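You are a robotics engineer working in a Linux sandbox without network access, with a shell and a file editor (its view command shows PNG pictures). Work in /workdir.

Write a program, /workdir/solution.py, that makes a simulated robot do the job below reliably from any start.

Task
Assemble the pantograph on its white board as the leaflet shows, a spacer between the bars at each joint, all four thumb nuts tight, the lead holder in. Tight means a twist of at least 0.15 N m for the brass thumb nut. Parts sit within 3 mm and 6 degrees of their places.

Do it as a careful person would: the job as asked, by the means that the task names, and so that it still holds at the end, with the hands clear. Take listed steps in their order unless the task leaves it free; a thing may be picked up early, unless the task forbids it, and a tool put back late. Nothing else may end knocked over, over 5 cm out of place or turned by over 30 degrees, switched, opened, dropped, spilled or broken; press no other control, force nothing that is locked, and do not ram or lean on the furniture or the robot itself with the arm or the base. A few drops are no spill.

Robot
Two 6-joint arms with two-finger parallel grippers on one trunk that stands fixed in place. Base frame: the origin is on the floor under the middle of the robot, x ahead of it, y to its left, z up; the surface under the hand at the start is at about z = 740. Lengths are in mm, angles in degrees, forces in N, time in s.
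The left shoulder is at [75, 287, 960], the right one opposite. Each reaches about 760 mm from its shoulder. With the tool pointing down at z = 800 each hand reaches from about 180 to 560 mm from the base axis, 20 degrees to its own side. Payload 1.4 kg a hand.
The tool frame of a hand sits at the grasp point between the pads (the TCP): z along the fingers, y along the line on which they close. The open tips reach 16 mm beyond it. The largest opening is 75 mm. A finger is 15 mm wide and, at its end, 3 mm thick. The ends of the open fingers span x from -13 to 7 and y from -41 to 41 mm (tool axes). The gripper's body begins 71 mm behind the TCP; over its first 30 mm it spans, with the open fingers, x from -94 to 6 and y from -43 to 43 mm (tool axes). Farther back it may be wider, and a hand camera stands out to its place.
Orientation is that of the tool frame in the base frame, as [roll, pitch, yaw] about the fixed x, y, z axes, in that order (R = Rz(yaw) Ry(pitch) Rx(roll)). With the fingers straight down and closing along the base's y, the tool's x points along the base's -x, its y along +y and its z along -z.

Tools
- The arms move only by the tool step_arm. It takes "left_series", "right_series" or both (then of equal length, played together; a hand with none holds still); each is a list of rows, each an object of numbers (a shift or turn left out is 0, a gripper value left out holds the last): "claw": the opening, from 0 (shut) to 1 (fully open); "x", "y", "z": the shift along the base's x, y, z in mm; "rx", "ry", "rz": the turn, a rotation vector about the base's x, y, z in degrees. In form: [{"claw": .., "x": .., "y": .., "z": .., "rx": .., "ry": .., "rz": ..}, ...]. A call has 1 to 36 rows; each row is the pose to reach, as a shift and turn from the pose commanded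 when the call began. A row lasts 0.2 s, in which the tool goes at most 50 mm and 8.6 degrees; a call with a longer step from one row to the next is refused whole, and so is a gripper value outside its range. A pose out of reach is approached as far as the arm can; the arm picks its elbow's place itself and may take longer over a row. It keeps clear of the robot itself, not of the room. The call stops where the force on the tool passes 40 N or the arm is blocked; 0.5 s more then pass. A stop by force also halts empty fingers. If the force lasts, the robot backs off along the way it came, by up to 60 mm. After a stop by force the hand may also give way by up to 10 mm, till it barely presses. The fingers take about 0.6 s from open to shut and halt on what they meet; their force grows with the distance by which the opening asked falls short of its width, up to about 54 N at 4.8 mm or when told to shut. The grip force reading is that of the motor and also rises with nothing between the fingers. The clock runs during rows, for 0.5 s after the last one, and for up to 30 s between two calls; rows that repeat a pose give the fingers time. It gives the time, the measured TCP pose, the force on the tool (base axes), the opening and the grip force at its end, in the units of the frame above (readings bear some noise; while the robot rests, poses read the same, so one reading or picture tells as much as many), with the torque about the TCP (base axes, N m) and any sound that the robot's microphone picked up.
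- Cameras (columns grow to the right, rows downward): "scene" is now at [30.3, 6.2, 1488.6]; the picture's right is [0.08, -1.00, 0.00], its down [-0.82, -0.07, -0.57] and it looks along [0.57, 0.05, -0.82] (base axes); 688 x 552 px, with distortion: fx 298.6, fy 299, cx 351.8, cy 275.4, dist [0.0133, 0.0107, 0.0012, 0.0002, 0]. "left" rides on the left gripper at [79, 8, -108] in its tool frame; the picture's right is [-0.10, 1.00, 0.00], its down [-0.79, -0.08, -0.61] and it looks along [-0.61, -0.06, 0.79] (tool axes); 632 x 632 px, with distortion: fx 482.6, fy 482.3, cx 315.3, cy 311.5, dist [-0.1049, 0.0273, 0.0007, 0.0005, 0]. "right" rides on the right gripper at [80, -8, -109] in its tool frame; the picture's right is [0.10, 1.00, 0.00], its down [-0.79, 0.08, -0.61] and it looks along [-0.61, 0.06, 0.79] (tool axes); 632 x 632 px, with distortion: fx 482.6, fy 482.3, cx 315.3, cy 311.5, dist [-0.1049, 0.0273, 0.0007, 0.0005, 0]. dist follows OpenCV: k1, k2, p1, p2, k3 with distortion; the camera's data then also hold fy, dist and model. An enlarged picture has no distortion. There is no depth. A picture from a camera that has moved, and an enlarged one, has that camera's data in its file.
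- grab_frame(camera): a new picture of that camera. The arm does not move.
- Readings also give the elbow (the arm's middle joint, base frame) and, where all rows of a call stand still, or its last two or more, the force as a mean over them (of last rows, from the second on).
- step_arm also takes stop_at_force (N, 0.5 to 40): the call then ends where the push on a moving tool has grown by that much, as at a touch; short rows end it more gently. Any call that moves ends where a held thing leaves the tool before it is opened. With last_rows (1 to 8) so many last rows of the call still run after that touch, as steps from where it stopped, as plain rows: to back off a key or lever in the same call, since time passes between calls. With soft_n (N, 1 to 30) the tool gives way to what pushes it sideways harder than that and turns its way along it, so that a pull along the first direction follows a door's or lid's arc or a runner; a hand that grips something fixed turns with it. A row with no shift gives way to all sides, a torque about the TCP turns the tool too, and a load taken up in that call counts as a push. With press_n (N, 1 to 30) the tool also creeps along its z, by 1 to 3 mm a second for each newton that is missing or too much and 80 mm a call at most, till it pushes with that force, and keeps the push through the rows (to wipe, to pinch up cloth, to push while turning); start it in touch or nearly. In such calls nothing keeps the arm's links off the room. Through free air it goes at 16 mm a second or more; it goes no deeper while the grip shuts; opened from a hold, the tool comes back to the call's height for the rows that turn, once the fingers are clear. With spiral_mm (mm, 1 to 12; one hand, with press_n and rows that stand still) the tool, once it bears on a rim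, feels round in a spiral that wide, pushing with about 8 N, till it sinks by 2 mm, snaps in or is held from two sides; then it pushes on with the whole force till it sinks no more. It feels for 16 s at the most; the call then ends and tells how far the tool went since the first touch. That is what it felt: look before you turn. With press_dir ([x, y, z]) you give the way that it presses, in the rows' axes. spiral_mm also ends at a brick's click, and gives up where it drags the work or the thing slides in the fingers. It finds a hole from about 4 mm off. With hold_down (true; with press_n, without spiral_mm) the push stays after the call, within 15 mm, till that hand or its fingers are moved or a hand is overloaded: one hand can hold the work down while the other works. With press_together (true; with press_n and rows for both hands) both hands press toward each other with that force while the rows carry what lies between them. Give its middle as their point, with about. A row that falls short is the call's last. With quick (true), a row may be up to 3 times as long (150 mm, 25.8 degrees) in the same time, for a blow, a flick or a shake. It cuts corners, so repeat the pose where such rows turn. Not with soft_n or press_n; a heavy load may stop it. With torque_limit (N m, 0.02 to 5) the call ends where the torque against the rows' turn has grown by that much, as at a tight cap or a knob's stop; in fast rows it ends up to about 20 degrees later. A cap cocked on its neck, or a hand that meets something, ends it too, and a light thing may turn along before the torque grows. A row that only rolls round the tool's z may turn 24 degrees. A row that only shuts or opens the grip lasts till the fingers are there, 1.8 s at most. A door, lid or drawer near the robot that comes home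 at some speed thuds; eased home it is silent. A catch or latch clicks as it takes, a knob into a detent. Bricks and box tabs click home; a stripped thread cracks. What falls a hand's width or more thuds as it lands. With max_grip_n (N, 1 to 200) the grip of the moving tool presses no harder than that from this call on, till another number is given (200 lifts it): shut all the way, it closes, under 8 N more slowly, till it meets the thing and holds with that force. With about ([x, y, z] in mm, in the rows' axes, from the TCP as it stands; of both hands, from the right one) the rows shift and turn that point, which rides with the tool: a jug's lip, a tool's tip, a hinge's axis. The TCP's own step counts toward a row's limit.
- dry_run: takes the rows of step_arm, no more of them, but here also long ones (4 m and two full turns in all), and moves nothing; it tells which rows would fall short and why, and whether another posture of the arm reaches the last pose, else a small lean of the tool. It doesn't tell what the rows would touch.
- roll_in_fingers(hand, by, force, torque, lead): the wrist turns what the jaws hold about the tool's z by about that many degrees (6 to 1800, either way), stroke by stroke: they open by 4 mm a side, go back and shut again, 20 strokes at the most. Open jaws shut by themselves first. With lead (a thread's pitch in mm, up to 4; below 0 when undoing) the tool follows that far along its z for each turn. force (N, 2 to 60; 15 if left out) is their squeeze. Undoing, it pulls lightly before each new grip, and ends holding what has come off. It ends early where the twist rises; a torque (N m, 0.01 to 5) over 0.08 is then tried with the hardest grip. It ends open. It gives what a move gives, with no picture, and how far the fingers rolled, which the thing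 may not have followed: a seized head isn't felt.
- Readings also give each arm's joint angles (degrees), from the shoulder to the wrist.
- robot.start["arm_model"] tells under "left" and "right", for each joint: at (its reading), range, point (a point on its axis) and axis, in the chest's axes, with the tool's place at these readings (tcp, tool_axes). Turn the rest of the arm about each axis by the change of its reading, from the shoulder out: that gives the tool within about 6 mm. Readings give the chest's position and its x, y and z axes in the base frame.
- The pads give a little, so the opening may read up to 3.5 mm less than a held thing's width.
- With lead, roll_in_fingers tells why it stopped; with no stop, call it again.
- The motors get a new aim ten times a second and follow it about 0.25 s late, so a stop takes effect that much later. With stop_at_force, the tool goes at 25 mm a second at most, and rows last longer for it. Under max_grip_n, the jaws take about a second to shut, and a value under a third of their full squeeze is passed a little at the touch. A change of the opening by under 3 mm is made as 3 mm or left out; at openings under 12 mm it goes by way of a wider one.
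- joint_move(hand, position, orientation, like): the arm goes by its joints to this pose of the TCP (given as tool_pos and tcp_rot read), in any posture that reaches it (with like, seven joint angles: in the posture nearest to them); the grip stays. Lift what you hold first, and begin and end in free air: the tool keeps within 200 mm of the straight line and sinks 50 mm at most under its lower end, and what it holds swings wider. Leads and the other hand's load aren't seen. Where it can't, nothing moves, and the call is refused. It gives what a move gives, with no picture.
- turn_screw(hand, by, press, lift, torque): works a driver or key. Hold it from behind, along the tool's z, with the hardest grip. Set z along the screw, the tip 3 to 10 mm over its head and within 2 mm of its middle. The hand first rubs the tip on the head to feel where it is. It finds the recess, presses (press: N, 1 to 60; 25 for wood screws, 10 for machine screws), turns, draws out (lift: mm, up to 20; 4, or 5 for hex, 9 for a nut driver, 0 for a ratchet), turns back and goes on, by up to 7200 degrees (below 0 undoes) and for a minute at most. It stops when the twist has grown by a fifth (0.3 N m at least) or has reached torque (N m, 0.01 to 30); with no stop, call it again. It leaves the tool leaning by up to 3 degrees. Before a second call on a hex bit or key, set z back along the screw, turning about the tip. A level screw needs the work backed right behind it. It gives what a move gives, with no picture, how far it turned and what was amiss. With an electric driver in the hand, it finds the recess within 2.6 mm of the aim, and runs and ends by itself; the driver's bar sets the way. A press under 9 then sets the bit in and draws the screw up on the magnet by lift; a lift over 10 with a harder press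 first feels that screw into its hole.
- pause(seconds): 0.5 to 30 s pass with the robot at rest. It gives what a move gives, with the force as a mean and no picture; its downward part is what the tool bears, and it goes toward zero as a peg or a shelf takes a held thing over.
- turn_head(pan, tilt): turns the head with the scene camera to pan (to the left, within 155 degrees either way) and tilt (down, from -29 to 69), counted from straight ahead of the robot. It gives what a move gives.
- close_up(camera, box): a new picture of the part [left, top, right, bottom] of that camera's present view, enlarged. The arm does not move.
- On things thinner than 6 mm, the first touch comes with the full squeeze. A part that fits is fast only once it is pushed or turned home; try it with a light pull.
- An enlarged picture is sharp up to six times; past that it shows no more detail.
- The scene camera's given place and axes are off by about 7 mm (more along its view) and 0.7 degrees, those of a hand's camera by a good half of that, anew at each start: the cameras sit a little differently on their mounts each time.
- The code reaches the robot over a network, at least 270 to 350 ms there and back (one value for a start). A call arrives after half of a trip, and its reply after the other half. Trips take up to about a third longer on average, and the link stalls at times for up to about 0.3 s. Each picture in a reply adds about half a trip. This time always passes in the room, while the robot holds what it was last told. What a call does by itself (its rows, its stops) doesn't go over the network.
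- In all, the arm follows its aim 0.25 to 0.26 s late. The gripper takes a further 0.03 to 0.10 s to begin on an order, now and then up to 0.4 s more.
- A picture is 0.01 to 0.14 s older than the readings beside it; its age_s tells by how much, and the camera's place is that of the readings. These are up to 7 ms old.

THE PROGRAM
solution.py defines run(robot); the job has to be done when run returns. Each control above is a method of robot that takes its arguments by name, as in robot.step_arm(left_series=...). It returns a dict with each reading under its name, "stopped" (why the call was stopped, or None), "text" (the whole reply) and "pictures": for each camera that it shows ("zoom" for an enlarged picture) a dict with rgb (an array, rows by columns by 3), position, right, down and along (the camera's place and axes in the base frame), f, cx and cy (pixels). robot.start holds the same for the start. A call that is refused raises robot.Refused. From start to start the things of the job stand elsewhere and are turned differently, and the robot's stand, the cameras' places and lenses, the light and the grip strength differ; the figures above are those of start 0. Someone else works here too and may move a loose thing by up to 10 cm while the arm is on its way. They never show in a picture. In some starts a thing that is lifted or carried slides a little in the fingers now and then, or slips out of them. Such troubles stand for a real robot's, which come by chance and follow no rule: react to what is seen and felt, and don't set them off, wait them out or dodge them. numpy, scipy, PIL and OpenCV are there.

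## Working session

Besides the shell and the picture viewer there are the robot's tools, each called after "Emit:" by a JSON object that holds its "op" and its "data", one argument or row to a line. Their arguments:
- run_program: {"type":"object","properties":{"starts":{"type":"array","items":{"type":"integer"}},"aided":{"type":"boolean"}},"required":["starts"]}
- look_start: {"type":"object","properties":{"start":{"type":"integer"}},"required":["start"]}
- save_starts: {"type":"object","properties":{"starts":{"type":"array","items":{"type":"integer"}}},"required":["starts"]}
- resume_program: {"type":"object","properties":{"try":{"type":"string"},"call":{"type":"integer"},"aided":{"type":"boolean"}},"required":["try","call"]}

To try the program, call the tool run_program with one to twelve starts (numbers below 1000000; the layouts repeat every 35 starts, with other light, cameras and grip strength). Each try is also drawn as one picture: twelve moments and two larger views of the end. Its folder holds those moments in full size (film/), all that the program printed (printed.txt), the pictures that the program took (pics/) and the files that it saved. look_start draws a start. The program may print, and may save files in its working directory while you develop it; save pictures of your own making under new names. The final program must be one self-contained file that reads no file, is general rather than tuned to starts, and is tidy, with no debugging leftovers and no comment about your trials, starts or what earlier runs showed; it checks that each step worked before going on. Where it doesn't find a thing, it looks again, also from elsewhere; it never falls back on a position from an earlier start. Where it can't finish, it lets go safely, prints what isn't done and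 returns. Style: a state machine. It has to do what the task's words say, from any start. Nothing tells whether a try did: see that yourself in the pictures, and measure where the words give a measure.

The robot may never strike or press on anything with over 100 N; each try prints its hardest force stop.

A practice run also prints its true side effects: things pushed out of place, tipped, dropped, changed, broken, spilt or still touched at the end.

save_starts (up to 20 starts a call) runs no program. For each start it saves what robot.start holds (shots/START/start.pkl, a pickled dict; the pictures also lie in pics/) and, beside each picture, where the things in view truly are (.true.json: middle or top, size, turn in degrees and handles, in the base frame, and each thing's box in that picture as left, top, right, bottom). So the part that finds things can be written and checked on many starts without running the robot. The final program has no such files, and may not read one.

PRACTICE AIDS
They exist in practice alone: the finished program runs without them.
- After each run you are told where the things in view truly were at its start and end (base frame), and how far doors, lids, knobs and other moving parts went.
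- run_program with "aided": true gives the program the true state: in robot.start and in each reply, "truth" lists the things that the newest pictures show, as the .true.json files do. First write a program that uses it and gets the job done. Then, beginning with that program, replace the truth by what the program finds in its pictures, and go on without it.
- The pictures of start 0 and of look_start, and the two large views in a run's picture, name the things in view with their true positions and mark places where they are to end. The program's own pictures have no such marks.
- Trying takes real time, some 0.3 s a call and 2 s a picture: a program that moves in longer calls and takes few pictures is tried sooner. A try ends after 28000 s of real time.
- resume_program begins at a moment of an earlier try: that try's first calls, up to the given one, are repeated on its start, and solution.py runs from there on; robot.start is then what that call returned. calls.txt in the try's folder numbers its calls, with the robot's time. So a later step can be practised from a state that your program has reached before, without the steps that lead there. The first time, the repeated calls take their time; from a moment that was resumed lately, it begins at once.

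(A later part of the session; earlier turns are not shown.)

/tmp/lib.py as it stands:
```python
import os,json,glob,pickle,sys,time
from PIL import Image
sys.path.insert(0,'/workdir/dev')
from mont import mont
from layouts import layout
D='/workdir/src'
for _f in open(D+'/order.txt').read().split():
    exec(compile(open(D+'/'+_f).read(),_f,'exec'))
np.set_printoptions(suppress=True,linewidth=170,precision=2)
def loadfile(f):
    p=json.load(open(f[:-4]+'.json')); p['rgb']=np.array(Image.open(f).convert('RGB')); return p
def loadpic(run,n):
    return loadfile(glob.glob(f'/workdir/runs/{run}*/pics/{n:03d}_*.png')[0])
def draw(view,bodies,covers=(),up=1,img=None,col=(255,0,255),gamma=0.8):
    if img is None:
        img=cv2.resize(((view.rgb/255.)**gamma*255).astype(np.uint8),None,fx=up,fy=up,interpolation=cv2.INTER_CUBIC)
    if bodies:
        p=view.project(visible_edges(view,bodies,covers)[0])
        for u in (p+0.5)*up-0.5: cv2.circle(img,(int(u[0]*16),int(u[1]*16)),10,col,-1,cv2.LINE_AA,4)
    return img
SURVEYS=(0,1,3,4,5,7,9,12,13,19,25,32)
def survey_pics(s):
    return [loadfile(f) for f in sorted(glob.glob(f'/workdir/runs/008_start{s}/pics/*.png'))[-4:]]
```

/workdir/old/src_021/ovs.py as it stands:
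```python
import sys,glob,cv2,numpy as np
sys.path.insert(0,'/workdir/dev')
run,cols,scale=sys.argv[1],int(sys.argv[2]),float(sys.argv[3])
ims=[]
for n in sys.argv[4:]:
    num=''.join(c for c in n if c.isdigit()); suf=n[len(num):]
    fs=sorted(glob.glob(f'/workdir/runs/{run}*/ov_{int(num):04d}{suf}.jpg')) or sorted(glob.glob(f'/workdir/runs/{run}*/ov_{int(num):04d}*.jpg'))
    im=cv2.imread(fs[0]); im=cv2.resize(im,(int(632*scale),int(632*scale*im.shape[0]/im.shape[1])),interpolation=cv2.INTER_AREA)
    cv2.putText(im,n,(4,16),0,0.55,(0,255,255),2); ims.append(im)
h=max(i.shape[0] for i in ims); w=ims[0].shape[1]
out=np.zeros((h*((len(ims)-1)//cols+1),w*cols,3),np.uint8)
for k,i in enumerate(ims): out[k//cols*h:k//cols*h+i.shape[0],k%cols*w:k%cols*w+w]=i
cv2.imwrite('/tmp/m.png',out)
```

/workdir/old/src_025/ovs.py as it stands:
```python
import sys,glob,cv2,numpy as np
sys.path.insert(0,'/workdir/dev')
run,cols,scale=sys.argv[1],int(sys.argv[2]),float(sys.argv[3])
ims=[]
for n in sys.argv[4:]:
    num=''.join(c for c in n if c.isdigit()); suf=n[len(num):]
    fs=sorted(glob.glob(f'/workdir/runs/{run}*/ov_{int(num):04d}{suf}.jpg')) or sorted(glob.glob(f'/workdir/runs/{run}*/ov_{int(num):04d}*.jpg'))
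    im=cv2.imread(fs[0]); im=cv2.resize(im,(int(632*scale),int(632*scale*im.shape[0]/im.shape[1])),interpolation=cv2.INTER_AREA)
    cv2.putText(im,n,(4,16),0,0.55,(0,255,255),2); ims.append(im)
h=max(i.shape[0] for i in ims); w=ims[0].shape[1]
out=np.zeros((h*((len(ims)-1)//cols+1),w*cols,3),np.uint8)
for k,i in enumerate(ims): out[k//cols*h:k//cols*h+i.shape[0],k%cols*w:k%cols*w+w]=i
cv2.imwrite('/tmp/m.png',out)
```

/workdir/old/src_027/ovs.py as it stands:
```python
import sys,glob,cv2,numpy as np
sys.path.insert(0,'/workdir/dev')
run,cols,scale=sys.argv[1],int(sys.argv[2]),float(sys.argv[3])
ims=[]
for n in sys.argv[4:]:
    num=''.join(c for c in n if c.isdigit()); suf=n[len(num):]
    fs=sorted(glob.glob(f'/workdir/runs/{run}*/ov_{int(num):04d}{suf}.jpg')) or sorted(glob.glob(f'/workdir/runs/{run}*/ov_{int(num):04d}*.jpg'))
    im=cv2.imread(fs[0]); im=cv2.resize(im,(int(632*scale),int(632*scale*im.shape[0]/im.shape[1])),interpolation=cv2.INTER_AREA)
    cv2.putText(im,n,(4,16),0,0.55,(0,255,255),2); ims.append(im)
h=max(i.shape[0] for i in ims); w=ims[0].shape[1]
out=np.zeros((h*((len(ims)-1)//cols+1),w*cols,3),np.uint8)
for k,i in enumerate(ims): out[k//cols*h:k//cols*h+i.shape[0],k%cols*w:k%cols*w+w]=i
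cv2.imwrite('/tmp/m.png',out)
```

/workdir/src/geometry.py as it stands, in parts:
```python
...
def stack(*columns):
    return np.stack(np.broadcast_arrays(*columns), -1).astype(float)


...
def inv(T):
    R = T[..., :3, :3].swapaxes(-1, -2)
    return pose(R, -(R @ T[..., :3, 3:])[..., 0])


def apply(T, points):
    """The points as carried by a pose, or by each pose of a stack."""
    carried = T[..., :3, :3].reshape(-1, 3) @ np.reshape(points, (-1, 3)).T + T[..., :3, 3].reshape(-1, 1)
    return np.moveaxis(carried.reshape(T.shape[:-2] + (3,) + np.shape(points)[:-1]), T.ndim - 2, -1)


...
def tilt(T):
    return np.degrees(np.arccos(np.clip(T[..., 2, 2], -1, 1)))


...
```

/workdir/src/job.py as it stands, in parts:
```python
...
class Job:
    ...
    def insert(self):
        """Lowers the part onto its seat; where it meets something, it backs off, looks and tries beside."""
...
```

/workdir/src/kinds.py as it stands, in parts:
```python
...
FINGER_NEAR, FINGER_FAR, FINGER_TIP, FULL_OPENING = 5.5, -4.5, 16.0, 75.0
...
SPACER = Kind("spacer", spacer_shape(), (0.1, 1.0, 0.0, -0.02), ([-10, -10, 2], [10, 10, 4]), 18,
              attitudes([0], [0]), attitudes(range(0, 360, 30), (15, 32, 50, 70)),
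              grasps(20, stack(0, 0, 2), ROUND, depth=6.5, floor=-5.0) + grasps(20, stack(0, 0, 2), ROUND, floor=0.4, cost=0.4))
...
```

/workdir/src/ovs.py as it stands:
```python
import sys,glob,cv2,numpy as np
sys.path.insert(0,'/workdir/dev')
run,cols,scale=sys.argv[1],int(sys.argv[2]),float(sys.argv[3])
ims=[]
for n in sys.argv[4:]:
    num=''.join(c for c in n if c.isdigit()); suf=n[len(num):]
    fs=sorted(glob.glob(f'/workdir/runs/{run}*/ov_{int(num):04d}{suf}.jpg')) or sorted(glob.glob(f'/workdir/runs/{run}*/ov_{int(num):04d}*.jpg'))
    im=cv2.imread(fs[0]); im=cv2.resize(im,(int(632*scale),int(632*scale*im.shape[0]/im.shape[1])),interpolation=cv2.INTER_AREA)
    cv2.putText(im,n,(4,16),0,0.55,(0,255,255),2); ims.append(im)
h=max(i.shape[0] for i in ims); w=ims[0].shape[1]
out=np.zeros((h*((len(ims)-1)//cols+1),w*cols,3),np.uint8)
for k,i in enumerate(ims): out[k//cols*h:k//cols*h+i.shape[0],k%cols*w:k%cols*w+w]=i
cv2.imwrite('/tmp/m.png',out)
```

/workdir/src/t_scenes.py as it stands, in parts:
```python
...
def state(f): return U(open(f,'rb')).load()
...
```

```bash
cd /workdir; grep -v "search\|== \|merit\|seen\| sight " runs/027_start84/log.txt | awk -F'[][ ]' '$2>=150 && $2<=350' | cut -c1-215
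```

```text
[151 339s] gripped 19.0 [-0.1  0.2 -0.4  0.  -0.  -0.1]
[153 340s] load black pivot [-1.5 -0.   0.1 -0.   0.1 -0.2] 0.65 274 truth [473.0, 60.0, 817.0] tilt 90 yaw -20.0 d [ 0.2 -0.5 -1.9] mytilt 90.0
[153 340s] CARRY False [408.5 351.  759. ] lean 0.06
[155 346s] load black pivot [-0.2 -0.1  0.2 -0.   0.3 -0.1] 0.92 273 truth [401.0, 347.0, 817.0] tilt 90 yaw 174.0 d [ 0.4 -0.2 -2.3] mytilt 90.4
[161 356s] FETCH black pivot in the left pocket left cost 2.72 at [408.5 351.  759. ] lean 44.0 width 6 skew 0 slack 0.0 roll 0.0 margin 20.2
[161 356s]   viewpoint 0.0 0.0 0.0 378 378 448
[163 363s] loose black pivot [-0.5  4.1 -0.6  0.  -0.  -0.1] 0.78 378 truth [400.0, 349.0, 759.0] tilt 90 yaw 82.0 d [ 2.1  2.5 -0.7] mytilt 90.0
[165 367s]    settle [-0.3 -1.3  1.8 -0.3  0.4  0.1]
[167 370s] gripped 4.0 [ 0.   0.2 -0.3 -0.1 -0.2  0.1]
[169 371s] load black pivot [-0.8  0.  -0.4 -0.1 -0.5  0.1] 0.85 27 truth [401.0, 349.0, 816.0] tilt 90 yaw 95.0 d [1.2 4.8 0.4] mytilt 90.5
[169 371s] CARRY True [481.  199.7 759. ] lean 46.46
[171 376s] load black pivot [ 0.3 -0.   0.  -0.1 -0.5  0. ] 0.89 28 truth [475.0, 213.0, 831.0] tilt 1 yaw -90.0 d [ 0.3 -1.8 -1.2] mytilt 0.7
[172 376s] board [-0.3 -0.8  1.2 -0.1 -0.   0.1] 0.85 620
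[172 376s]   line (0, 0) 6.0 [[-0.5, 2.3, 46.1], [-0.5, 2.3, 46.1]] [ 0.7  0.3 -0.1]
[174 381s] board [-0.4 -1.8  1.3 -0.1 -0.  -0.2] 0.84 515
[174 381s]   line (0, 0) 6.0 [[0.4, 1.3, 0.4], [0.4, 1.3, 0.4]] [ 0.3 -0.2  0. ]
[176 384s] board [ 0.1 -0.4  1.1 -0.1 -0.  -0. ] 0.75 584
[176 384s]   line (0, 0) 6.0 [[0.2, 0.6, -0.5], [0.2, 0.6, -0.5]] [ 0.1 -0.2  0.1]
[177 387s]   step 0.0 over 0.09 off [-0.   0.1  0.1  0.1  0.   0. ] F[-2.0, -0.8, 0.2] T[0.01, 0.01, -0.02] gap 4.0
[178 388s]   pressed [ 0.3  0.9 -1.1  0.  -0.  -0. ] F[0.3, 0.6, 1.2] T[0.06, 0.05, 0.02] gap 4.0
[182 392s] mounted black pivot [ 0.3  1.   0.  -0.2 -0.1 -0.1] 0.68 152 truth [475.0, 210.0, 773.0] tilt 0 yaw -90.0 d [1.2 1.1 0.5] mytilt 0.2
[182 392s] FETCH black pivot in the right pocket right cost 18.03 at [ 677.7 -181.3  750. ] lean 44.04 width 6 skew -8 slack 3.0 roll -0.34 margin 6.58
[183 401s]   viewpoint 40.0 -60.0 0.0 52 318 399
[185 408s] loose black pivot [-0.8 -0.2  0.3  0.   0.   0.3] 0.82 318 truth [685.0, -165.0, 750.0] tilt 90 yaw -65.0 d [-0.9  2.2  0.3] mytilt 90.0
[188 414s] gripped 3.9 [ 0.5 -0.1  0.9 -0.   0.   0. ]
[190 416s] load black pivot [ 9.7 -1.9 -2.8  0.6 -4.3 -0.9] 0.39 266 truth [683.0, -164.0, 813.0] tilt 92 yaw -73.0 d [-9.1 -2.6 -2.9] mytilt 86.3
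[197 434s] board 0.93 1156 [-1.4 -1.5 -0.  -0.  -0.  -0.1]
[198 434s] mat 0.85 726 [-1.8 -1.8 -0.  -0.   0.  -0. ]
[199 434s] mat 0.95 451 [-2.  -0.8 -0.   0.  -0.  -0.1]
[200 434s] FETCH black pivot in the right pocket right cost 17.51 at [ 674.8 -178.   750. ] lean 44.05 width 6 skew 0 slack 3.0 roll -0.34 margin 7.98
[200 434s]   viewpoint 40.0 30.0 0.0 28 269 397
[202 451s] loose black pivot [-0.4  1.3 -0.2 -0.   0.  -0.7] 0.82 277 truth [683.0, -164.0, 750.0] tilt 90 yaw -73.0 d [-1.1 -0.2 -0.2] mytilt 90.0
[204 456s]    settle [-0.1  0.6  1.8  0.2 -0.  -0.1]
[206 459s] gripped 4.1 [ 0.6  0.7 -0.1 -0.1 -0.3  0.2]
[208 461s] load black pivot [-0.  -0.2 -0.2 -0.1  0.2  0.1] 0.43 244 truth [681.0, -162.0, 813.0] tilt 91 yaw -74.0 d [-0.4 -2.4  1.8] mytilt 90.3
[208 461s] CARRY False [497.   34.1 766. ] lean 44.17
[210 469s] load black pivot [-0.5  0.3  1.3  0.   0.2  0.1] 0.95 244 truth [484.0, 56.0, 814.0] tilt 91 yaw 25.0 d [-1.4  2.1  0.5] mytilt 90.2
[216 479s] FETCH black pivot in the right pocket left cost 6.11 at [497.   34.1 766. ] lean 44.0 width 6 skew 0 slack 3.0 roll 0.0 margin 59.55
[217 487s]   viewpoint 0.0 0.0 0.0 378 378 448
[219 493s] loose black pivot [-1.  -5.  -1.1 -0.1 -0.  -0.7] 0.77 378 truth [485.0, 57.0, 766.0] tilt 90 yaw 26.0 d [-0.2 -4.8 -1.1] mytilt 90.1
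[222 498s] gripped 4.0 [-0.2 -0.1  0.6  0.3 -0.1  0. ]
[224 500s] load black pivot [-0.9  0.  -0.4 -0.2 -0.7  0.1] 0.97 33 truth [484.0, 57.0, 816.0] tilt 90 yaw 26.0 d [-0.9 -4.9  0.1] mytilt 90.3
[224 500s] CARRY False [524.5 189.4 765. ] lean 46.69
[226 505s] load black pivot [ 0.2  0.  -0.  -0.1 -0.5 -0. ] 0.9 31 truth [519.0, 200.0, 831.0] tilt 1 yaw -25.0 d [ 1.   0.2 -1.4] mytilt 0.7
[232 516s] FETCH black pivot in the right pocket left cost 0.11 at [524.5 189.4 765. ] lean 10.0 width 6 skew 0 slack 3.0 roll 0.0 margin 41.34
[232 516s]   viewpoint 0.0 0.0 0.0 447 447 448
[234 520s] loose black pivot [-0.2  1.8 -0.5  0.  -0.  -0.1] 0.69 446 truth [519.0, 201.0, 779.0] tilt 0 yaw -25.0 d [ 1.4 -0.1 -0. ] mytilt 0.0
[236 524s]    settle [ 0.2 -0.3  2.1  0.3  0.  -0.2]
[237 526s]    settle [-1.5  0.4 -1.8 -0.1  0.2 -0. ]
[239 528s] gripped 4.2 [ 0.4 -0.9  0.2 -0.1 -0.2  0.2]
[241 530s] load black pivot [-1.   0.3 -0.5  0.2  0.1  0.1] 0.85 283 truth [519.0, 202.0, 830.0] tilt 0 yaw -25.0 d [ 1.8 -0.9 -0.1] mytilt 0.2
[241 530s] CARRY True [480.7  78.  759. ] lean 10.07
[243 533s] load black pivot [ 0.   0.  -0.1  0.2  0.   0. ] 0.92 282 truth [475.0, 89.0, 831.0] tilt 0 yaw 1.0 d [ 0.5 -0.2 -0.2] mytilt 0.3
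[244 533s] board [-0.3  0.   0.1  0.   0.  -0. ] 0.8 710
[244 533s]   line (0, 0) 6.0 [[-0.3, 0.7, 48.2], [-0.3, 0.7, 48.2]] [-0.2  0.2  0. ]
[246 538s] board [ 0.2 -0.8 -0.5  0.   0.  -0.1] 0.93 402
[246 538s]   line (0, 0) 6.0 [[-0.5, 0.3, 0.9], [-0.5, 0.3, 0.9]] [ 0.1 -0.2  0.1]
[247 540s]   step 0.0 over 0.49 off [ 0.5 -0.8  0.5  0.1 -0.3 -0.1] F[3.9, -1.8, 2.9] T[-0.02, 0.06, -0.01] gap 4.2
[248 542s]   pressed [ 0.1 -0.5 -0.6  0.2 -0.2 -0. ] F[-0.5, 0.6, 2.8] T[-0.02, 0.01, 0.0] gap 4.2
[252 546s] mounted black pivot [ 0.5 -0.1  0.   0.4 -0.   0.2] 0.73 344 truth [476.0, 88.0, 773.0] tilt 0 yaw 1.0 d [ 0.5 -0.2  0.5] mytilt 0.4
[255 552s] board 0.94 1221 [-1.4 -1.5 -0.  -0.  -0.  -0.1]
[256 552s] mat 0.85 726 [-1.8 -1.8 -0.  -0.   0.  -0. ]
[257 552s] mat 0.95 451 [-1.9 -0.8 -0.   0.  -0.  -0.1]
[258 552s] FETCH long brown bar from anchor to top left cost 0.12 at [507.3 414.6 766.1] lean 0.06 width 22 skew 0 slack 0.0 roll 0.0 margin 34.34
[258 552s]   viewpoint 0.0 0.0 0.0 1079 1079 1240
[260 562s] loose long brown bar [ 0.3 -0.  -0.1  0.   0.  -0. ] 1.0 365 truth [503.0, 425.0, 764.0] tilt 0 yaw 0.0 d [ 2.3 -0.6 -0. ] mytilt 0.1
[262 566s]    settle [-0.3 -0.6  1.7  0.1 -0.1 -0.1]
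[264 568s] gripped 21.1 [-0.6 -0.2 -0.4  0.  -0.  -0.1]
[266 570s] load long brown bar [-0.2  0.  -0.3 -0.   0.1 -0.2] 0.99 317 truth [503.0, 425.0, 809.0] tilt 0 yaw 0.0 d [ 2.1 -0.1  0.4] mytilt 0.2
[266 570s] CARRY True [479.9 200.  773. ] lean 0.13
[268 574s] load long brown bar [-0.3  0.   0.5 -0.  -0.1 -0.1] 0.92 321 truth [474.0, 210.0, 818.0] tilt 0 yaw -34.0 d [ 1.4 -0.7 -0.7] mytilt 0.1
[269 574s] board [ 0.2 -0.3 -0.2  0.  -0.  -0. ] 0.85 423
[269 574s]   line (0, 0) 29.0 [[-0.5, 0.0, 14.1], [-1.0, -0.8, 14.6]] [0.1 0.1 0.2]
[271 577s] board [-0.3 -0.7  0.2  0.  -0.  -0. ] 0.87 367
[271 577s]   line (0, 0) 29.0 [[0.1, 0.3, 1.2], [0.7, 1.1, 0.0]] [-0.  -0.4 -0.3]
[273 580s] board [-0.4 -0.3 -0.   0.  -0.  -0. ] 0.92 323
[273 580s]   line (0, 0) 29.0 [[-0.1, 1.6, 0.1], [-0.5, 1.2, 0.5]] [0.  0.1 0.2]
[275 582s] board [ 0.3 -0.3 -0.1  0.  -0.   0. ] 0.88 342
[275 582s]   line (0, 0) 29.0 [[1.0, -0.4, -0.3], [0.7, -0.8, 0.1]] [0.  0.1 0.1]
[277 584s] board [ 0.1  0.5 -0.1  0.  -0.  -0. ] 0.87 372
[277 584s]   line (0, 0) 29.0 [[-0.6, -0.4, -0.2], [-0.3, 0.1, 0.2]] [ 0.   0.1 -0.1]
[279 587s] load long brown bar [-0.1 -0.   0.  -0.  -0.  -0. ] 0.98 318 truth [474.0, 210.0, 794.0] tilt 0 yaw -34.0 d [ 1.8 -0.5 -0.8] mytilt 0.1
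[279 587s]   step 21.75 over 0.61 off [-0.2 -0.5 22.3  0.   0.1 -0.1] F[0.2, 1.2, 0.4] T[0.02, 0.01, 0.0] gap 21.1
[281 590s] load long brown bar [ 0. -0. -0. -0. -0.  0.] 0.94 316 truth [475.0, 210.0, 786.0] tilt 0 yaw -34.0 d [ 0.9 -0.7 -0.2] mytilt 0.0
[281 590s]   step 14.5 over 0.38 off [-0.1 -0.7 14.8  0.   0.  -0.2] F[-0.8, 0.5, 1.2] T[0.04, 0.03, -0.02] gap 21.1
[283 593s] load long brown bar [ 0.1 -0.  -0.1 -0.   0.   0. ] 0.95 317 truth [475.0, 210.0, 778.0] tilt 0 yaw -34.0 d [ 0.7 -0.3 -0.5] mytilt 0.1
[283 593s]   step 7.25 over -0.47 off [-0.3 -0.3  6.6 -0.  -0.1 -0.2] F[-0.6, 1.2, 0.7] T[0.05, 0.0, 0.0] gap 21.1
[285 596s] load long brown bar [ 0.1 -0.  -0.1 -0.   0.   0. ] 0.96 317 truth [474.0, 210.0, 772.0] tilt 0 yaw -34.0 d [ 1.5 -0.5 -0.5] mytilt 0.2
[285 596s]   step 0.0 over 0.86 off [-0.5 -0.5  0.6 -0.  -0.2 -0.2] F[0.2, -0.5, 0.3] T[-0.03, 0.0, 0.01] gap 21.1
[286 597s]   pressed [ 0.1 -0.7 -0.8  0.  -0.2 -0.2] F[-0.7, 0.3, 3.2] T[-0.01, 0.04, 0.0] gap 21.1
[290 601s] mounted long brown bar [-0.  -0.4 -0.1  0.   0.  -0.1] 0.97 344 truth [474.0, 210.0, 771.0] tilt 0 yaw -34.0 d [ 1.8 -0.3 -0.1] mytilt 0.0
[290 601s] FETCH short pale bar from tracer to right left cost 0.07 at [507.4 356.7 766. ] lean 0.08 width 22 skew 0 slack 0.0 roll 0.0 margin 33.83
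[290 601s]   viewpoint 0.0 0.0 0.0 882 882 1032
[292 605s] loose short pale bar [ 0.6 -0.3 -0.1 -0.   0.   0. ] 0.97 441 truth [503.0, 367.0, 764.0] tilt 0 yaw 0.0 d [ 2.1  0.3 -0.1] mytilt 0.1
[294 609s]    settle [ 0.  -0.2  1.4  0.  -0.2 -0.3]
[296 612s] gripped 21.0 [ 0.6 -0.2 -0.1 -0.1  0.2  0.1]
[298 613s] load short pale bar [-0.6  0.1 -0.3 -0.  -0.1 -0. ] 1.0 265 truth [502.0, 367.0, 809.0] tilt 0 yaw 0.0 d [2.4 0.1 0.6] mytilt 0.2
[298 613s] CARRY True [435.2 107.2 773. ] lean 0.14
[300 617s] load short pale bar [-0.  -0.  -0.1 -0.  -0.   0. ] 0.97 263 truth [429.0, 118.0, 815.0] tilt 0 yaw -34.0 d [ 0.7  0.  -0.5] mytilt 0.3
[301 617s] board [ 0.1 -0.4 -0.4  0.   0.  -0. ] 0.83 732
[301 617s]   line (0, 0) 29.0 [[-1.3, 0.0, 12.2], [-1.4, -0.1, 11.7]] [ 0.1  0.2 -0.1]
[303 621s] board [-0.  -0.1 -0.7  0.   0.  -0. ] 0.82 743
[303 621s]   line (0, 0) 29.0 [[0.8, 0.2, 1.0], [0.8, 0.2, 1.7]] [-0.1 -0.4  0. ]
[305 623s] board [-0.3 -0.5 -0.6  0.   0.  -0.1] 0.81 658
[305 623s]   line (0, 0) 29.0 [[0.8, 0.9, 0.5], [0.9, 1.1, 0.5]] [-0.1  0.1  0.1]
[307 626s] board [ 0.  -0.  -0.4  0.   0.   0. ] 0.81 837
[307 626s]   line (0, 0) 29.0 [[-0.0, 0.8, -0.4], [0.1, 1.0, -0.5]] [-0.1  0.1  0.1]
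[309 628s] board [-0.2  0.2 -0.5  0.   0.   0. ] 0.81 830
[309 628s]   line (0, 0) 29.0 [[0.1, -1.0, 0.4], [-0.0, -1.1, 0.5]] [ 0.3 -0.3 -0.1]
[311 631s] board [ 0.2 -0.1 -0.4  0.   0.   0. ] 0.79 827
[311 631s]   line (0, 0) 29.0 [[-0.7, 0.1, -0.4], [-0.7, 0.1, -0.6]] [0.  0.1 0. ]
[313 634s] load short pale bar [ 0.  -0.  -0.  -0.  -0.1 -0. ] 0.99 264 truth [430.0, 118.0, 792.0] tilt 0 yaw -34.0 d [0.4 0.5 0.2] mytilt 0.1
[313 634s]   step 21.75 over -0.12 off [-0.6 -0.  21.6 -0.   0.   0.1] F[0.3, 0.2, 0.3] T[0.01, 0.03, 0.01] gap 21.0
[315 637s] load short pale bar [-0. -0. -0. -0. -0. -0.] 0.95 264 truth [430.0, 118.0, 785.0] tilt 0 yaw -34.0 d [ 0.9  0.2 -0.3] mytilt 0.0
[315 637s]   step 14.5 over -0.33 off [-0.1 -0.3 14.2 -0.   0.   0. ] F[-0.4, 0.6, 1.0] T[0.0, 0.03, 0.02] gap 21.0
[317 639s] load short pale bar [ 0.   0.  -0.1  0.  -0.   0. ] 0.95 263 truth [430.0, 118.0, 778.0] tilt 0 yaw -34.0 d [ 0.4  0.5 -0.5] mytilt 0.1
[317 639s]   step 7.25 over -0.27 off [-0.6 -0.   6.9 -0.   0.1  0. ] F[1.0, 0.3, -0.2] T[-0.05, 0.0, -0.01] gap 21.0
[319 642s] load short pale bar [ 0.  -0.   0.1  0.   0.  -0. ] 0.91 264 truth [430.0, 118.0, 771.0] tilt 0 yaw -34.0 d [1.  0.5 0. ] mytilt 0.0
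[319 642s]   step 0.0 over 0.47 off [-0.  -0.   0.4 -0.  -0.   0.1] F[0.7, 1.5, 1.3] T[0.02, 0.08, 0.01] gap 21.0
[320 644s]   pressed [ 0.2 -0.3 -0.5  0.1 -0.1  0.1] F[1.2, -0.4, 5.0] T[-0.01, 0.05, -0.01] gap 21.0
[324 648s] mounted short pale bar [-0.3  0.1  0.1 -0.   0.   0.1] 0.97 411 truth [430.0, 118.0, 771.0] tilt 0 yaw -34.0 d [0.8 0.7 0.1] mytilt 0.0
[324 648s] FETCH spacer on the top joint left cost 1.18 at [483.3 -85.2 760. ] lean 20.03 width 20 skew 0 slack 0.0 roll 0.0 margin 18.09
[324 648s]   viewpoint 0.0 0.0 0.0 235 235 238
[326 653s] loose spacer [-1.  -1.3  0.9  0.   0.   0. ] 0.94 236 truth [478.0, -75.0, 759.0] tilt 0 yaw -90.0 d [-0.2  0.6  0.9] mytilt 0.0
[329 658s] TEXT step_arm ['stopped in row 1 (left hand): the force on the tool passed its limit at 40 N (the readings are from after the stop); the commanded pose is now the measured one']
[329 658s] TROUBLE FETCH the left arm was stopped: stopped in row 1 (left hand): the force on the tool passed its limit at 40 N (the readings are from after the stop); the commanded pose is now the measured one
[334 668s] board 0.88 1737 [-1.3 -1.6 -0.   0.  -0.  -0.1]
[335 668s] mat 0.91 726 [-1.7 -1.7 -0.  -0.   0.  -0. ]
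[336 668s] mat 0.95 452 [-2.4 -1.  -0.   0.  -0.  -0. ]
[337 668s] FETCH spacer on the top joint left cost 1.17 at [486.5 -81.5 760. ] lean 20.04 width 20 skew 0 slack 0.0 roll 0.0 margin 18.28
[337 668s]   viewpoint 0.0 0.0 0.0 235 235 238
[339 681s] loose spacer [-0.1 -0.3  1.   0.   0.   0. ] 0.94 235 truth [481.0, -71.0, 759.0] tilt 0 yaw -87.0 d [-0.4 -0.7  1. ] mytilt 0.0
[341 685s]    settle [-1.3  3.2 -1.2  0.8  0.1  0.1]
[342 686s]    settle [-0.6  1.4 -1.9  0.4  0.   0. ]
[344 688s] gripped 18.4 [ 0.7  0.   0.9  0.1 -0.1 -0. ]
[346 690s] load spacer [-1.8  0.1  1.7 -0.   1.1  0. ] 0.86 161 truth [481.0, -71.0, 803.0] tilt 2 yaw -96.0 d [ 0.2 -1.9  0.9] mytilt 1.2
[346 690s] CARRY True [570.2 139.6 785. ] lean 21.1
[348 694s] load spacer [ 0.3  0.  -0.6 -0.   0.5  0. ] 0.96 160 truth [564.0, 153.0, 812.0] tilt 1 yaw -75.0 d [ 0.9 -0.6  0.5] mytilt 1.4
[349 694s] board [ 0.7 -0.8 -0.2  0.  -0.  -0. ] 0.87 1257
[349 694s]   line (0, 0) 23.0 [[-1.7, 4.2, 10.6], [-1.7, 4.2, 10.6]] [0.8 1.1 0.1]
```

```bash
cd /workdir; awk '$1>=324 && $1<=345' runs/027_start84/raw.txt | cut -c1-200; echo; grep -v "search\|== \|merit\|seen\| sight " runs/027_start88/log.txt | awk -F'[][ ]' '$2>=295 && $2<=322' | cut -c1-215;  awk '$1>=297 && $1<=304' runs/027_start88/raw.txt | cut -c1-200; echo; grep -h "gripped" -B4 runs/027_start*/log.txt | grep -A4 "loose spacer" | grep "gripped" | cut -d' ' -f3- | head -60 | paste - - -; python3 src/ovs.py 027_start84 3 0.7 190 208 210 326 339 346
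```

```text
324 647.8 close_up {'camera': 'left', 'box': [87, 17, 544, 474]}
325 652.6 step_arm {'left_series': 11} [473.1, -83.2, 829.1] [179.5, 22.8, 141.6] [1.8, -1.6, 0.1] [0.01, 0.05, 0.01] 31.0 0.1
326 652.6 close_up {'camera': 'left', 'box': [237, 82, 380, 225]}
327 654.5 step_arm {'left_series': 2} [473.4, -85.4, 830.7] [179.6, 23.1, 141.6] [-1.5, 2.4, -0.3] [-0.02, -0.03, -0.03] 31.0 0.0
328 656.7 step_arm {'left_series': 7} [472.5, -85.9, 782.6] [179.6, 23.0, 141.7] [-0.1, -0.5, 1.1] [0.03, 0.02, -0.02] 31.0 0.0
329 657.9 step_arm {'left_series': 1} [472.6, -89.3, 785.0] [-179.5, 23.5, 141.9] [-0.3, -0.6, 0.9] [-0.02, -0.01, -0.05] 14.8 0.0
330 659.1 step_arm {'left_series': 2} [472.6, -89.3, 785.0] [-179.6, 23.5, 141.9] [0.5, 0.5, -0.1] [0.0, -0.02, 0.02] 14.8 0.1
331 660.3 step_arm {'left_series': 1} [471.9, -90.3, 784.8] [-179.1, 23.8, 141.9] [1.5, -2.9, 1.7] [0.01, -0.01, -0.04] 26.8 0.0
332 668.0 step_arm {'left_series': 34} [169.8, 550.0, 977.1] [176.9, 11.9, -116.8] [0.8, 1.4, 1.2] [0.0, -0.02, 0.01] 26.9 0.0
333 668.0 grab_frame {'camera': 'scene'}
334 668.0 close_up {'camera': 'scene', 'box': [247, 237, 370, 336]}
335 668.0 close_up {'camera': 'scene', 'box': [134, 212, 301, 347]}
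336 668.0 close_up {'camera': 'scene', 'box': [319, 210, 487, 345]}
337 668.0 close_up {'camera': 'scene', 'box': [226, 212, 394, 346]}
338 680.6 step_arm {'left_series': 32} [475.6, -76.8, 827.4] [178.8, 22.2, 141.5] [1.5, -2.3, 0.3] [-0.03, 0.05, -0.03] 31.9 0.1
339 680.6 close_up {'camera': 'left', 'box': [233, 93, 375, 234]}
340 682.5 step_arm {'left_series': 2} [475.6, -76.8, 827.4] [178.8, 22.2, 141.5] [1.8, -0.8, 0.5] [0.02, 0.0, -0.02] 31.9 0.0
341 684.7 step_arm {'left_series': 7} [475.9, -77.4, 780.7] [178.9, 22.3, 141.6] [1.2, -0.8, -0.2] [0.03, 0.02, 0.0] 31.9 0.2
342 685.9 step_arm {'left_series': 2} [476.5, -79.2, 780.1] [179.2, 22.6, 141.7] [2.1, -1.0, 0.0] [0.06, -0.02, 0.03] 31.9 0.0
343 687.2 step_arm {'left_series': 2} [478.2, -80.5, 782.8] [179.4, 22.9, 141.7] [-1.4, 1.2, 0.0] [0.02, -0.01, -0.03] 31.9 0.1
344 688.4 step_arm {'left_series': 1} [477.9, -80.6, 783.0] [179.4, 22.9, 141.7] [-0.1, -0.1, -0.4] [-0.05, -0.01, 0.0] 18.4 55.7
345 689.9 step_arm {'left_series': 3} [477.1, -80.4, 827.8] [179.4, 22.8, 141.6] [0.0, -1.1, 0.0] [0.0, 0.01, -0.01] 18.4 55.8

[296 570s] mounted spacer [ 0.1  2.4  0.8 -0.1  0.  -0. ] 0.9 203 truth [532.0, 111.0, 776.0] tilt 0 yaw -107.0 d [-1.1  2.6  0.8] mytilt 0.1
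[296 570s] FETCH spacer on the right joint right cost 1.21 at [ 489.6 -330.4  760. ] lean 28.02 width 20 skew 0 slack 0.0 roll -0.0 margin 65.64
[296 570s]   viewpoint 0.0 0.0 0.0 236 236 238
[298 576s] loose spacer [1.  0.4 0.4 0.1 0.  0. ] 0.97 236 truth [478.0, -340.0, 759.0] tilt 0 yaw -90.0 d [5.8 0.9 0.4] mytilt 0.1
[301 582s] gripped 0.0 [ 0.2 -1.   3.   0.  -0.3 -0.1]
[302 583s] TROUBLE FETCH the fingers missed the spacer
[305 588s] board 0.87 1793 [-0.8 -1.  -0.   0.   0.  -0.1]
[306 588s] mat 0.87 726 [-1.4 -1.3 -0.  -0.   0.  -0. ]
[307 588s] mat 0.97 451 [-1.7 -0.3 -0.   0.   0.  -0.1]
[308 588s] FETCH spacer on the right joint right cost 1.21 at [ 488.7 -275.4  760. ] lean 28.02 width 20 skew 0 slack 0.0 roll -0.0 margin 63.05
[308 588s]   viewpoint 0.0 0.0 0.0 236 236 238
[310 597s] loose spacer [4.4 0.8 0.4 0.1 0.  0. ] 0.98 237 truth [481.0, -286.0, 759.0] tilt 0 yaw -90.0 d [4.1 1.7 0.4] mytilt 0.0
[312 601s]    settle [-1.  -1.4  0.4 -0.3  0.1 -0.3]
[314 604s] gripped 18.3 [ 0.5  0.3  0.5  0.1 -0.   0.1]
[316 605s] load spacer [-0.3  0.2 -0.5  0.4 -0.  -0.2] 0.83 173 truth [482.0, -285.0, 807.0] tilt 2 yaw -90.0 d [3.5 1.8 0.2] mytilt 0.3
[316 605s] CARRY True [541.   -0.7 785. ] lean 27.96
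[318 609s] load spacer [ 0.1 -0.  -0.2  0.4  0.  -0.2] 0.93 174 truth [534.0, -12.0, 814.0] tilt 2 yaw -107.0 d [-1.   1.   0.8] mytilt 0.6
[319 609s] board [-0.8 -0.3  0.2  0.  -0.  -0. ] 0.86 1209
[319 609s]   line (0, 0) 23.0 [[-1.2, 0.0, 12.7], [-1.2, 0.0, 12.7]] [-0.6 -0.2  0.4]
[321 613s] board [ 1.2  0.2 -0.4  0.  -0.   0.2] 0.91 1033
[321 613s]   line (0, 0) 23.0 [[0.9, -0.7, 0.9], [0.9, -0.7, 0.9]] [ 0.  -0.2 -0.7]
297 576.2 step_arm {'right_series': 20} [473.4, -341.7, 817.6] [-179.7, 25.1, -139.5] [2.5, -1.1, 0.4] [0.0, 0.07, -0.03] 32.5 0.1
298 576.2 close_up {'camera': 'right', 'box': [239, 64, 392, 216]}
299 578.1 step_arm {'right_series': 2} [474.2, -341.3, 817.9] [-179.6, 25.2, -139.4] [0.6, -0.5, 0.8] [-0.03, 0.04, -0.03] 32.5 0.0
300 580.3 step_arm {'right_series': 7} [474.9, -341.9, 771.2] [-179.5, 25.3, -139.4] [-1.1, -0.2, -0.1] [0.0, 0.04, -0.04] 32.5 0.0
301 581.8 step_arm {'right_series': 1} [476.2, -342.4, 773.3] [-179.7, 25.7, -139.5] [-0.8, 0.2, 6.0] [-0.03, 0.03, -0.02] 0.0 45.8
302 583.0 step_arm {'right_series': 1} [476.0, -341.5, 772.1] [-179.7, 25.9, -139.5] [-0.4, -0.2, 0.7] [0.03, 0.02, 0.0] 31.9 0.1
303 588.0 step_arm {'right_series': 20} [165.0, -520.2, 975.7] [-177.5, 8.8, 119.5] [0.0, -0.3, -1.1] [0.0, -0.02, -0.03] 31.9 0.0
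304 588.0 grab_frame {'camera': 'scene'}

gripped 18.5 [ 0.4 -0.5  0.4  0.1 -0.1  0. ]	gripped 18.5 [ 0.1 -0.4 -0.   0.1  0.2 -0.1]	gripped 18.5 [-1.  -0.5 -0.5  0.1  0.1 -0.2]
gripped 18.5 [ 0.1  0.2 -0.4  0.1 -0.2 -0. ]	gripped 18.4 [ 0.5 -1.   1.4 -0.1 -0.1 -0. ]	gripped 18.4 [-0.   0.3 -0.6  0.2 -0.  -0.2]
gripped 18.2 [ 0.5  0.2 -2.9 -0.1 -0.2 -0.1]	gripped 18.5 [ 0.6 -0.1  0.1 -0.1 -0.1 -0.1]	gripped 18.4 [-0.5  0.2  0.5  0.  -0.   0. ]
gripped 18.4 [-0.1 -0.9  0.6  0.  -0.2  0. ]	gripped 18.6 [ 0.4  0.5  0.5 -0.1 -0.1 -0.1]	gripped 18.4 [-0.5  0.3  0.3 -0.1 -0.2 -0.1]
gripped 18.4 [-0.3 -0.3  0.8 -0.1 -0.1 -0.3]	gripped 18.4 [ 0.7  0.5  0.6 -0.3 -0.2  0.2]	gripped 18.4 [ 0.8 -0.6  0.7 -0.3 -0.4  0. ]
gripped 18.4 [ 0.3  0.4  0.3 -0.1 -0.3 -0. ]	gripped 18.3 [ 0.3  0.1 -0.2  0.1 -0.1 -0. ]	gripped 18.3 [-0.1  0.5 -0.2  0.1 -0.1  0.1]
gripped 18.3 [-0.  -0.6  0.7  0.  -0.   0. ]	gripped 18.3 [0.7 0.3 0.7 0.  0.1 0.1]	gripped 18.4 [-0.2 -0.2 -0.4  0.1 -0.  -0. ]
gripped 18.4 [ 0.7 -0.7  1.1 -0.  -0.  -0.2]	gripped 18.5 [-0.3 -0.6  0.4  0.   0.1 -0.1]	gripped 18.5 [-0.3 -0.4 -0.2 -0.1  0.   0.1]
gripped 18.4 [ 0.7  0.   0.9  0.1 -0.1 -0. ]	gripped 18.4 [ 0.1  0.8 -0.6  0.3 -0.1  0.1]	gripped 18.5 [-0.1 -0.2  0.3  0.1 -0.2  0.1]
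gripped 18.4 [ 0.1 -0.3  0.2 -0.1 -0.2 -0. ]	gripped 18.6 [-0.1 -0.1 -0.9 -0.1  0.2  0.2]	gripped 18.2 [-0.7 -0.3  0.5  0.1  0.1 -0.3]
gripped 18.2 [-0.9  0.6  0.3  0.1 -0.2  0.1]	gripped 18.6 [-0.9 -0.7  0.7 -0.   0.   0.1]	gripped 18.6 [-0.6  0.9 -0.8  0.   0.   0.2]
gripped 18.4 [ 0.3  1.1  0.1  0.  -0.2 -0.1]	gripped 18.4 [-0.7 -0.4  1.  -0.1 -0.  -0.2]	gripped 18.4 [ 0.9  0.9  0.1 -0.2 -0.1  0.2]
gripped 18.3 [-0.1  0.5 -1.7  0.1  0.1  0.1]	gripped 18.6 [-0.7  0.1  0.9 -0.2 -0.  -0.1]	gripped 0.0 [ 0.2 -1.   3.   0.  -0.3 -0.1]
gripped 18.3 [ 0.5  0.3  0.5  0.1 -0.   0.1]	gripped 18.6 [-0.6  0.5 -0.2  0.1  0.   0.3]	gripped 18.4 [ 0.6  0.1  0.2 -0.  -0.3 -0. ]
gripped 18.7 [ 0.4 -0.9 -0.8  0.1 -0.2 -0.1]	gripped 18.7 [ 0.2  0.   1.   0.2 -0.2  0. ]	gripped 18.4 [ 0.4 -0.8  0.9  0.1 -0.1  0.1]
gripped 18.4 [-0.4  0.1 -0.9  0.   0.1 -0.1]	gripped 18.6 [-0.5 -0.7  0.4  0.1 -0.1  0.2]	gripped 18.6 [-0.6  0.3  0.1 -0.1 -0.1 -0. ]
gripped 18.6 [-0.1 -0.2  0.6  0.1  0.3  0.1]		
```

View /tmp/m.png

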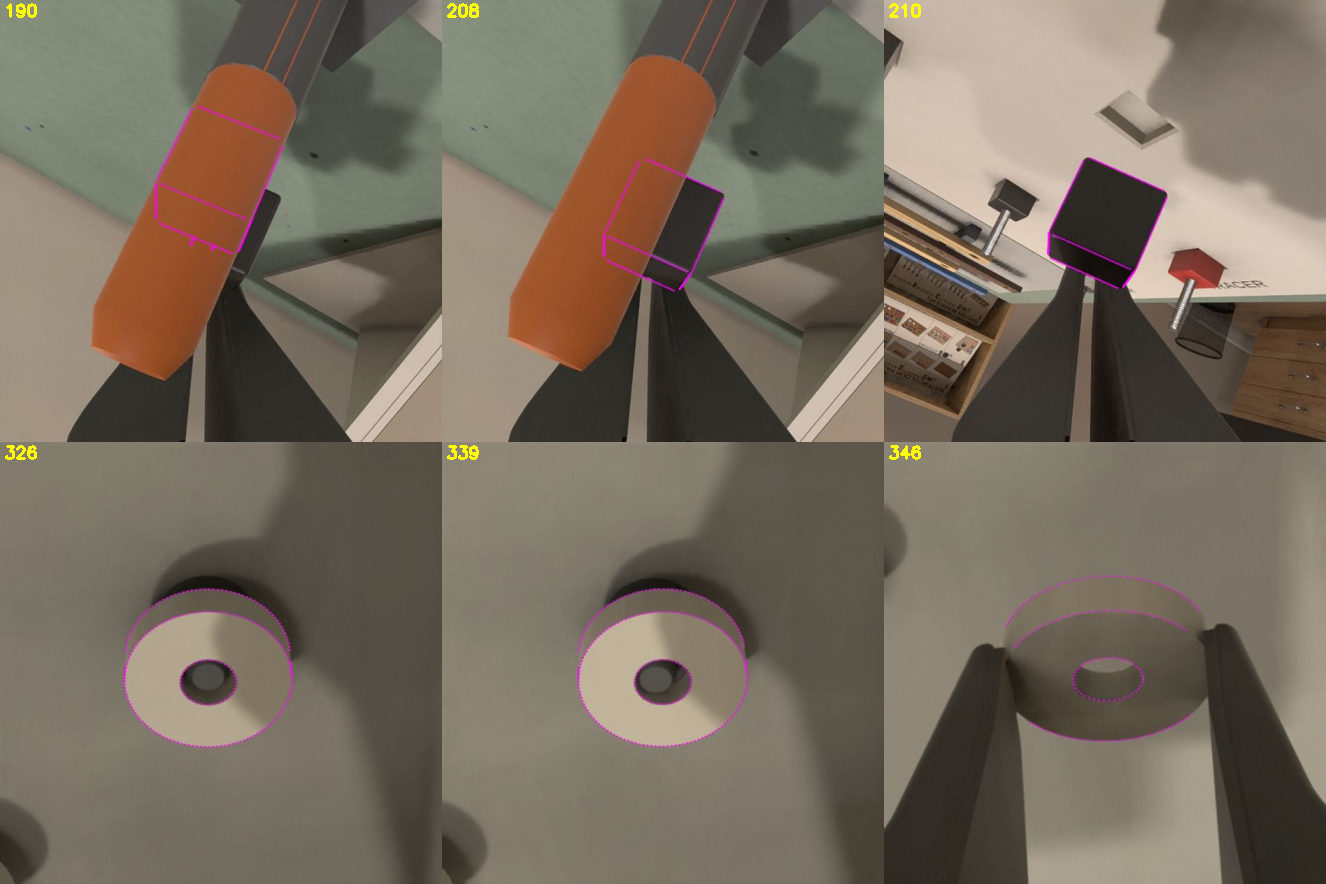

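```bash
cd /workdir; cat src/t_scenes.py; grep -n "SPACER = " -A3 old/src_025/kinds.py; cat > /tmp/g.py <<'EOF'
import sys; sys.path.insert(0,'/workdir/src')
from lib import *
exec(open('/workdir/src/t_scenes.py').read().split('\nfor ')[0].split('from lib import *')[1])
for d in sorted(glob.glob('/workdir/runs/027_*')):
    out=[]
    for f in sorted(glob.glob(d+'/state_*_CARRY.pkl')):
        j=state(f)
        if j.route.part.kind is SPACER:
            low=apply(j.grasp.tool, stack([FINGER_NEAR, FINGER_FAR], 0, FINGER_TIP))[:, 2].min()
            low2=apply(inv(j.arm.load.pose), stack([FINGER_NEAR, FINGER_FAR], 0, FINGER_TIP))[:, 2].min()
            out.append(f"p{180-tilt(j.grasp.tool):.0f} {low:.1f}/{low2:.1f}")
    print(d[-7:],out)
EOF
python3 /tmp/g.py
```

```text
"""Dumps /tmp/scene{layout}.pkl from the CALIBRATE checkpoints of runs, and compares with the truth."""
import sys; sys.path.insert(0,'/workdir/src')
import lib
from lib import *
from t_plan import NAMES
class U(pickle.Unpickler):
    def persistent_load(s,key): return None if key=='SPY' else eval(key,vars(lib))
    def find_class(s,m,n): return getattr(lib,n) if hasattr(lib,n) and not m.startswith(('numpy','builtins')) else super().find_class(m,n)
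def state(f): return U(open(f,'rb')).load()
if __name__=='__main__':
  for d in sorted(glob.glob(f'/workdir/runs/{sys.argv[1]}*')):
    n=int(d.split('start')[1])%35; sc=state(sorted(glob.glob(d+'/state_*CALIBRATE.pkl'))[0]).scene
    pickle.dump((sc.board,[sc.mats[RACK],sc.mats[STANDS]],sc.leaflet,sc.front,[p.pose for p in sc.parts]),open(f'/tmp/scene{n}.pkl','wb'))
    L=layout(n); b=[t for t in L if t['name']=='pantograph board'][0]; off=np.r_[np.array(b['centre'][:2])-sc.board[:2,3],0]; out=[]
    for t in L:
        k=NAMES.get(t['name'])
        if k is None: continue
        s=k.shape.skin; c=(s.min(0)+s.max(0))/2
        ps=[p for p in sc.parts if p.kind is k and p.pose is not None]
        p=min(ps,key=lambda p:norm(apply(p.pose,c)+off-t['centre'])); e=apply(p.pose,c)+off-t['centre']
        if norm(e)>4 or t['tilt']>3 or tilt(p.pose)>3: out.append(f"{t['name'][:5]}{np.round(e)} tilt {t['tilt']}/{tilt(p.pose):.0f} hd {heading(p.pose[:3,2]):.0f}")
    print(n,'off',off[:2].round(),'missing',[p.kind.name for p in sc.missing()],*out)
160:SPACER = Kind("spacer", spacer_shape(), (0.1, 1.0, 0.0, -0.02), ([-10, -10, 2], [10, 10, 4]), 18,
161-              attitudes([0], [0]), attitudes(range(0, 360, 30), (15, 32, 50, 70)),
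162-              grasps(20, stack(0, 0, 2), ROUND, floor=-4.0) + grasps(20, stack(0, 0, 2), ROUND, floor=0.4, cost=0.4))
163-NUT = Kind("thumb nut", nut_shape(), (-0.8, 0.6, 0.2, -0.74), ([-12, -12, 4], [12, 12, 13]), 18,Traceback (most recent call last):
  File "/tmp/g.py", line 3, in <module>
    exec(open('/workdir/src/t_scenes.py').read().split('\nfor ')[0].split('from lib import *')[1])
    ~~~~^^^^^^^^^^^^^^^^^^^^^^^^^^^^^^^^^^^^^^^^^^^^^^^^^^^^^^^^^^^^^^^^^^^^^^^^^^^^^^^^^^^^^^^^^^
  File "<string>", line 8, in <module>
IndexError: list index out of range
```

```bash
cd /workdir; sed -i 's/^exec(open.*/from t_scenes import state/' /tmp/g.py; python3 /tmp/g.py
```

```text
start70 ['p40 0.4/-0.1', 'p44 0.4/0.6', 'p40 0.4/-1.2', 'p35 0.4/-0.5']
start74 ['p44 0.4/-1.2', 'p48 0.4/-0.3', 'p35 0.4/-2.1', 'p28 -5.0/-4.1']
start76 ['p28 0.4/0.4', 'p35 0.4/0.7', 'p20 0.4/1.3', 'p10 0.4/1.2']
start78 ['p28 0.4/0.8', 'p35 0.4/1.3', 'p20 -5.0/-3.6', 'p0 0.4/0.8']
start79 ['p48 0.4/-0.7', 'p40 0.4/0.4', 'p28 0.4/1.2', 'p20 0.4/0.7']
start83 ['p40 0.4/-0.4', 'p40 0.4/1.0', 'p40 0.4/1.2', 'p35 0.4/1.0']
start84 ['p20 0.4/2.2', 'p35 0.4/0.0', 'p28 0.4/0.7', 'p28 0.4/1.2']
start85 ['p35 0.4/-0.9', 'p28 0.4/0.9', 'p10 0.4/1.2', 'p0 0.4/0.8']
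start86 ['p40 0.4/-0.7', 'p28 0.4/1.1', 'p20 0.4/1.7', 'p10 0.4/0.6']
start88 ['p40 0.4/-1.2', 'p40 0.4/1.1', 'p28 0.4/0.3', 'p20 0.4/-0.2']
start90 ['p35 0.4/0.9', 'p28 0.4/-0.3', 'p10 0.4/1.4', 'p0 0.4/1.3']
start97 ['p35 0.4/-0.6', 'p40 0.4/-0.1', 'p20 -5.0/-5.0', 'p0 0.4/0.8']
```

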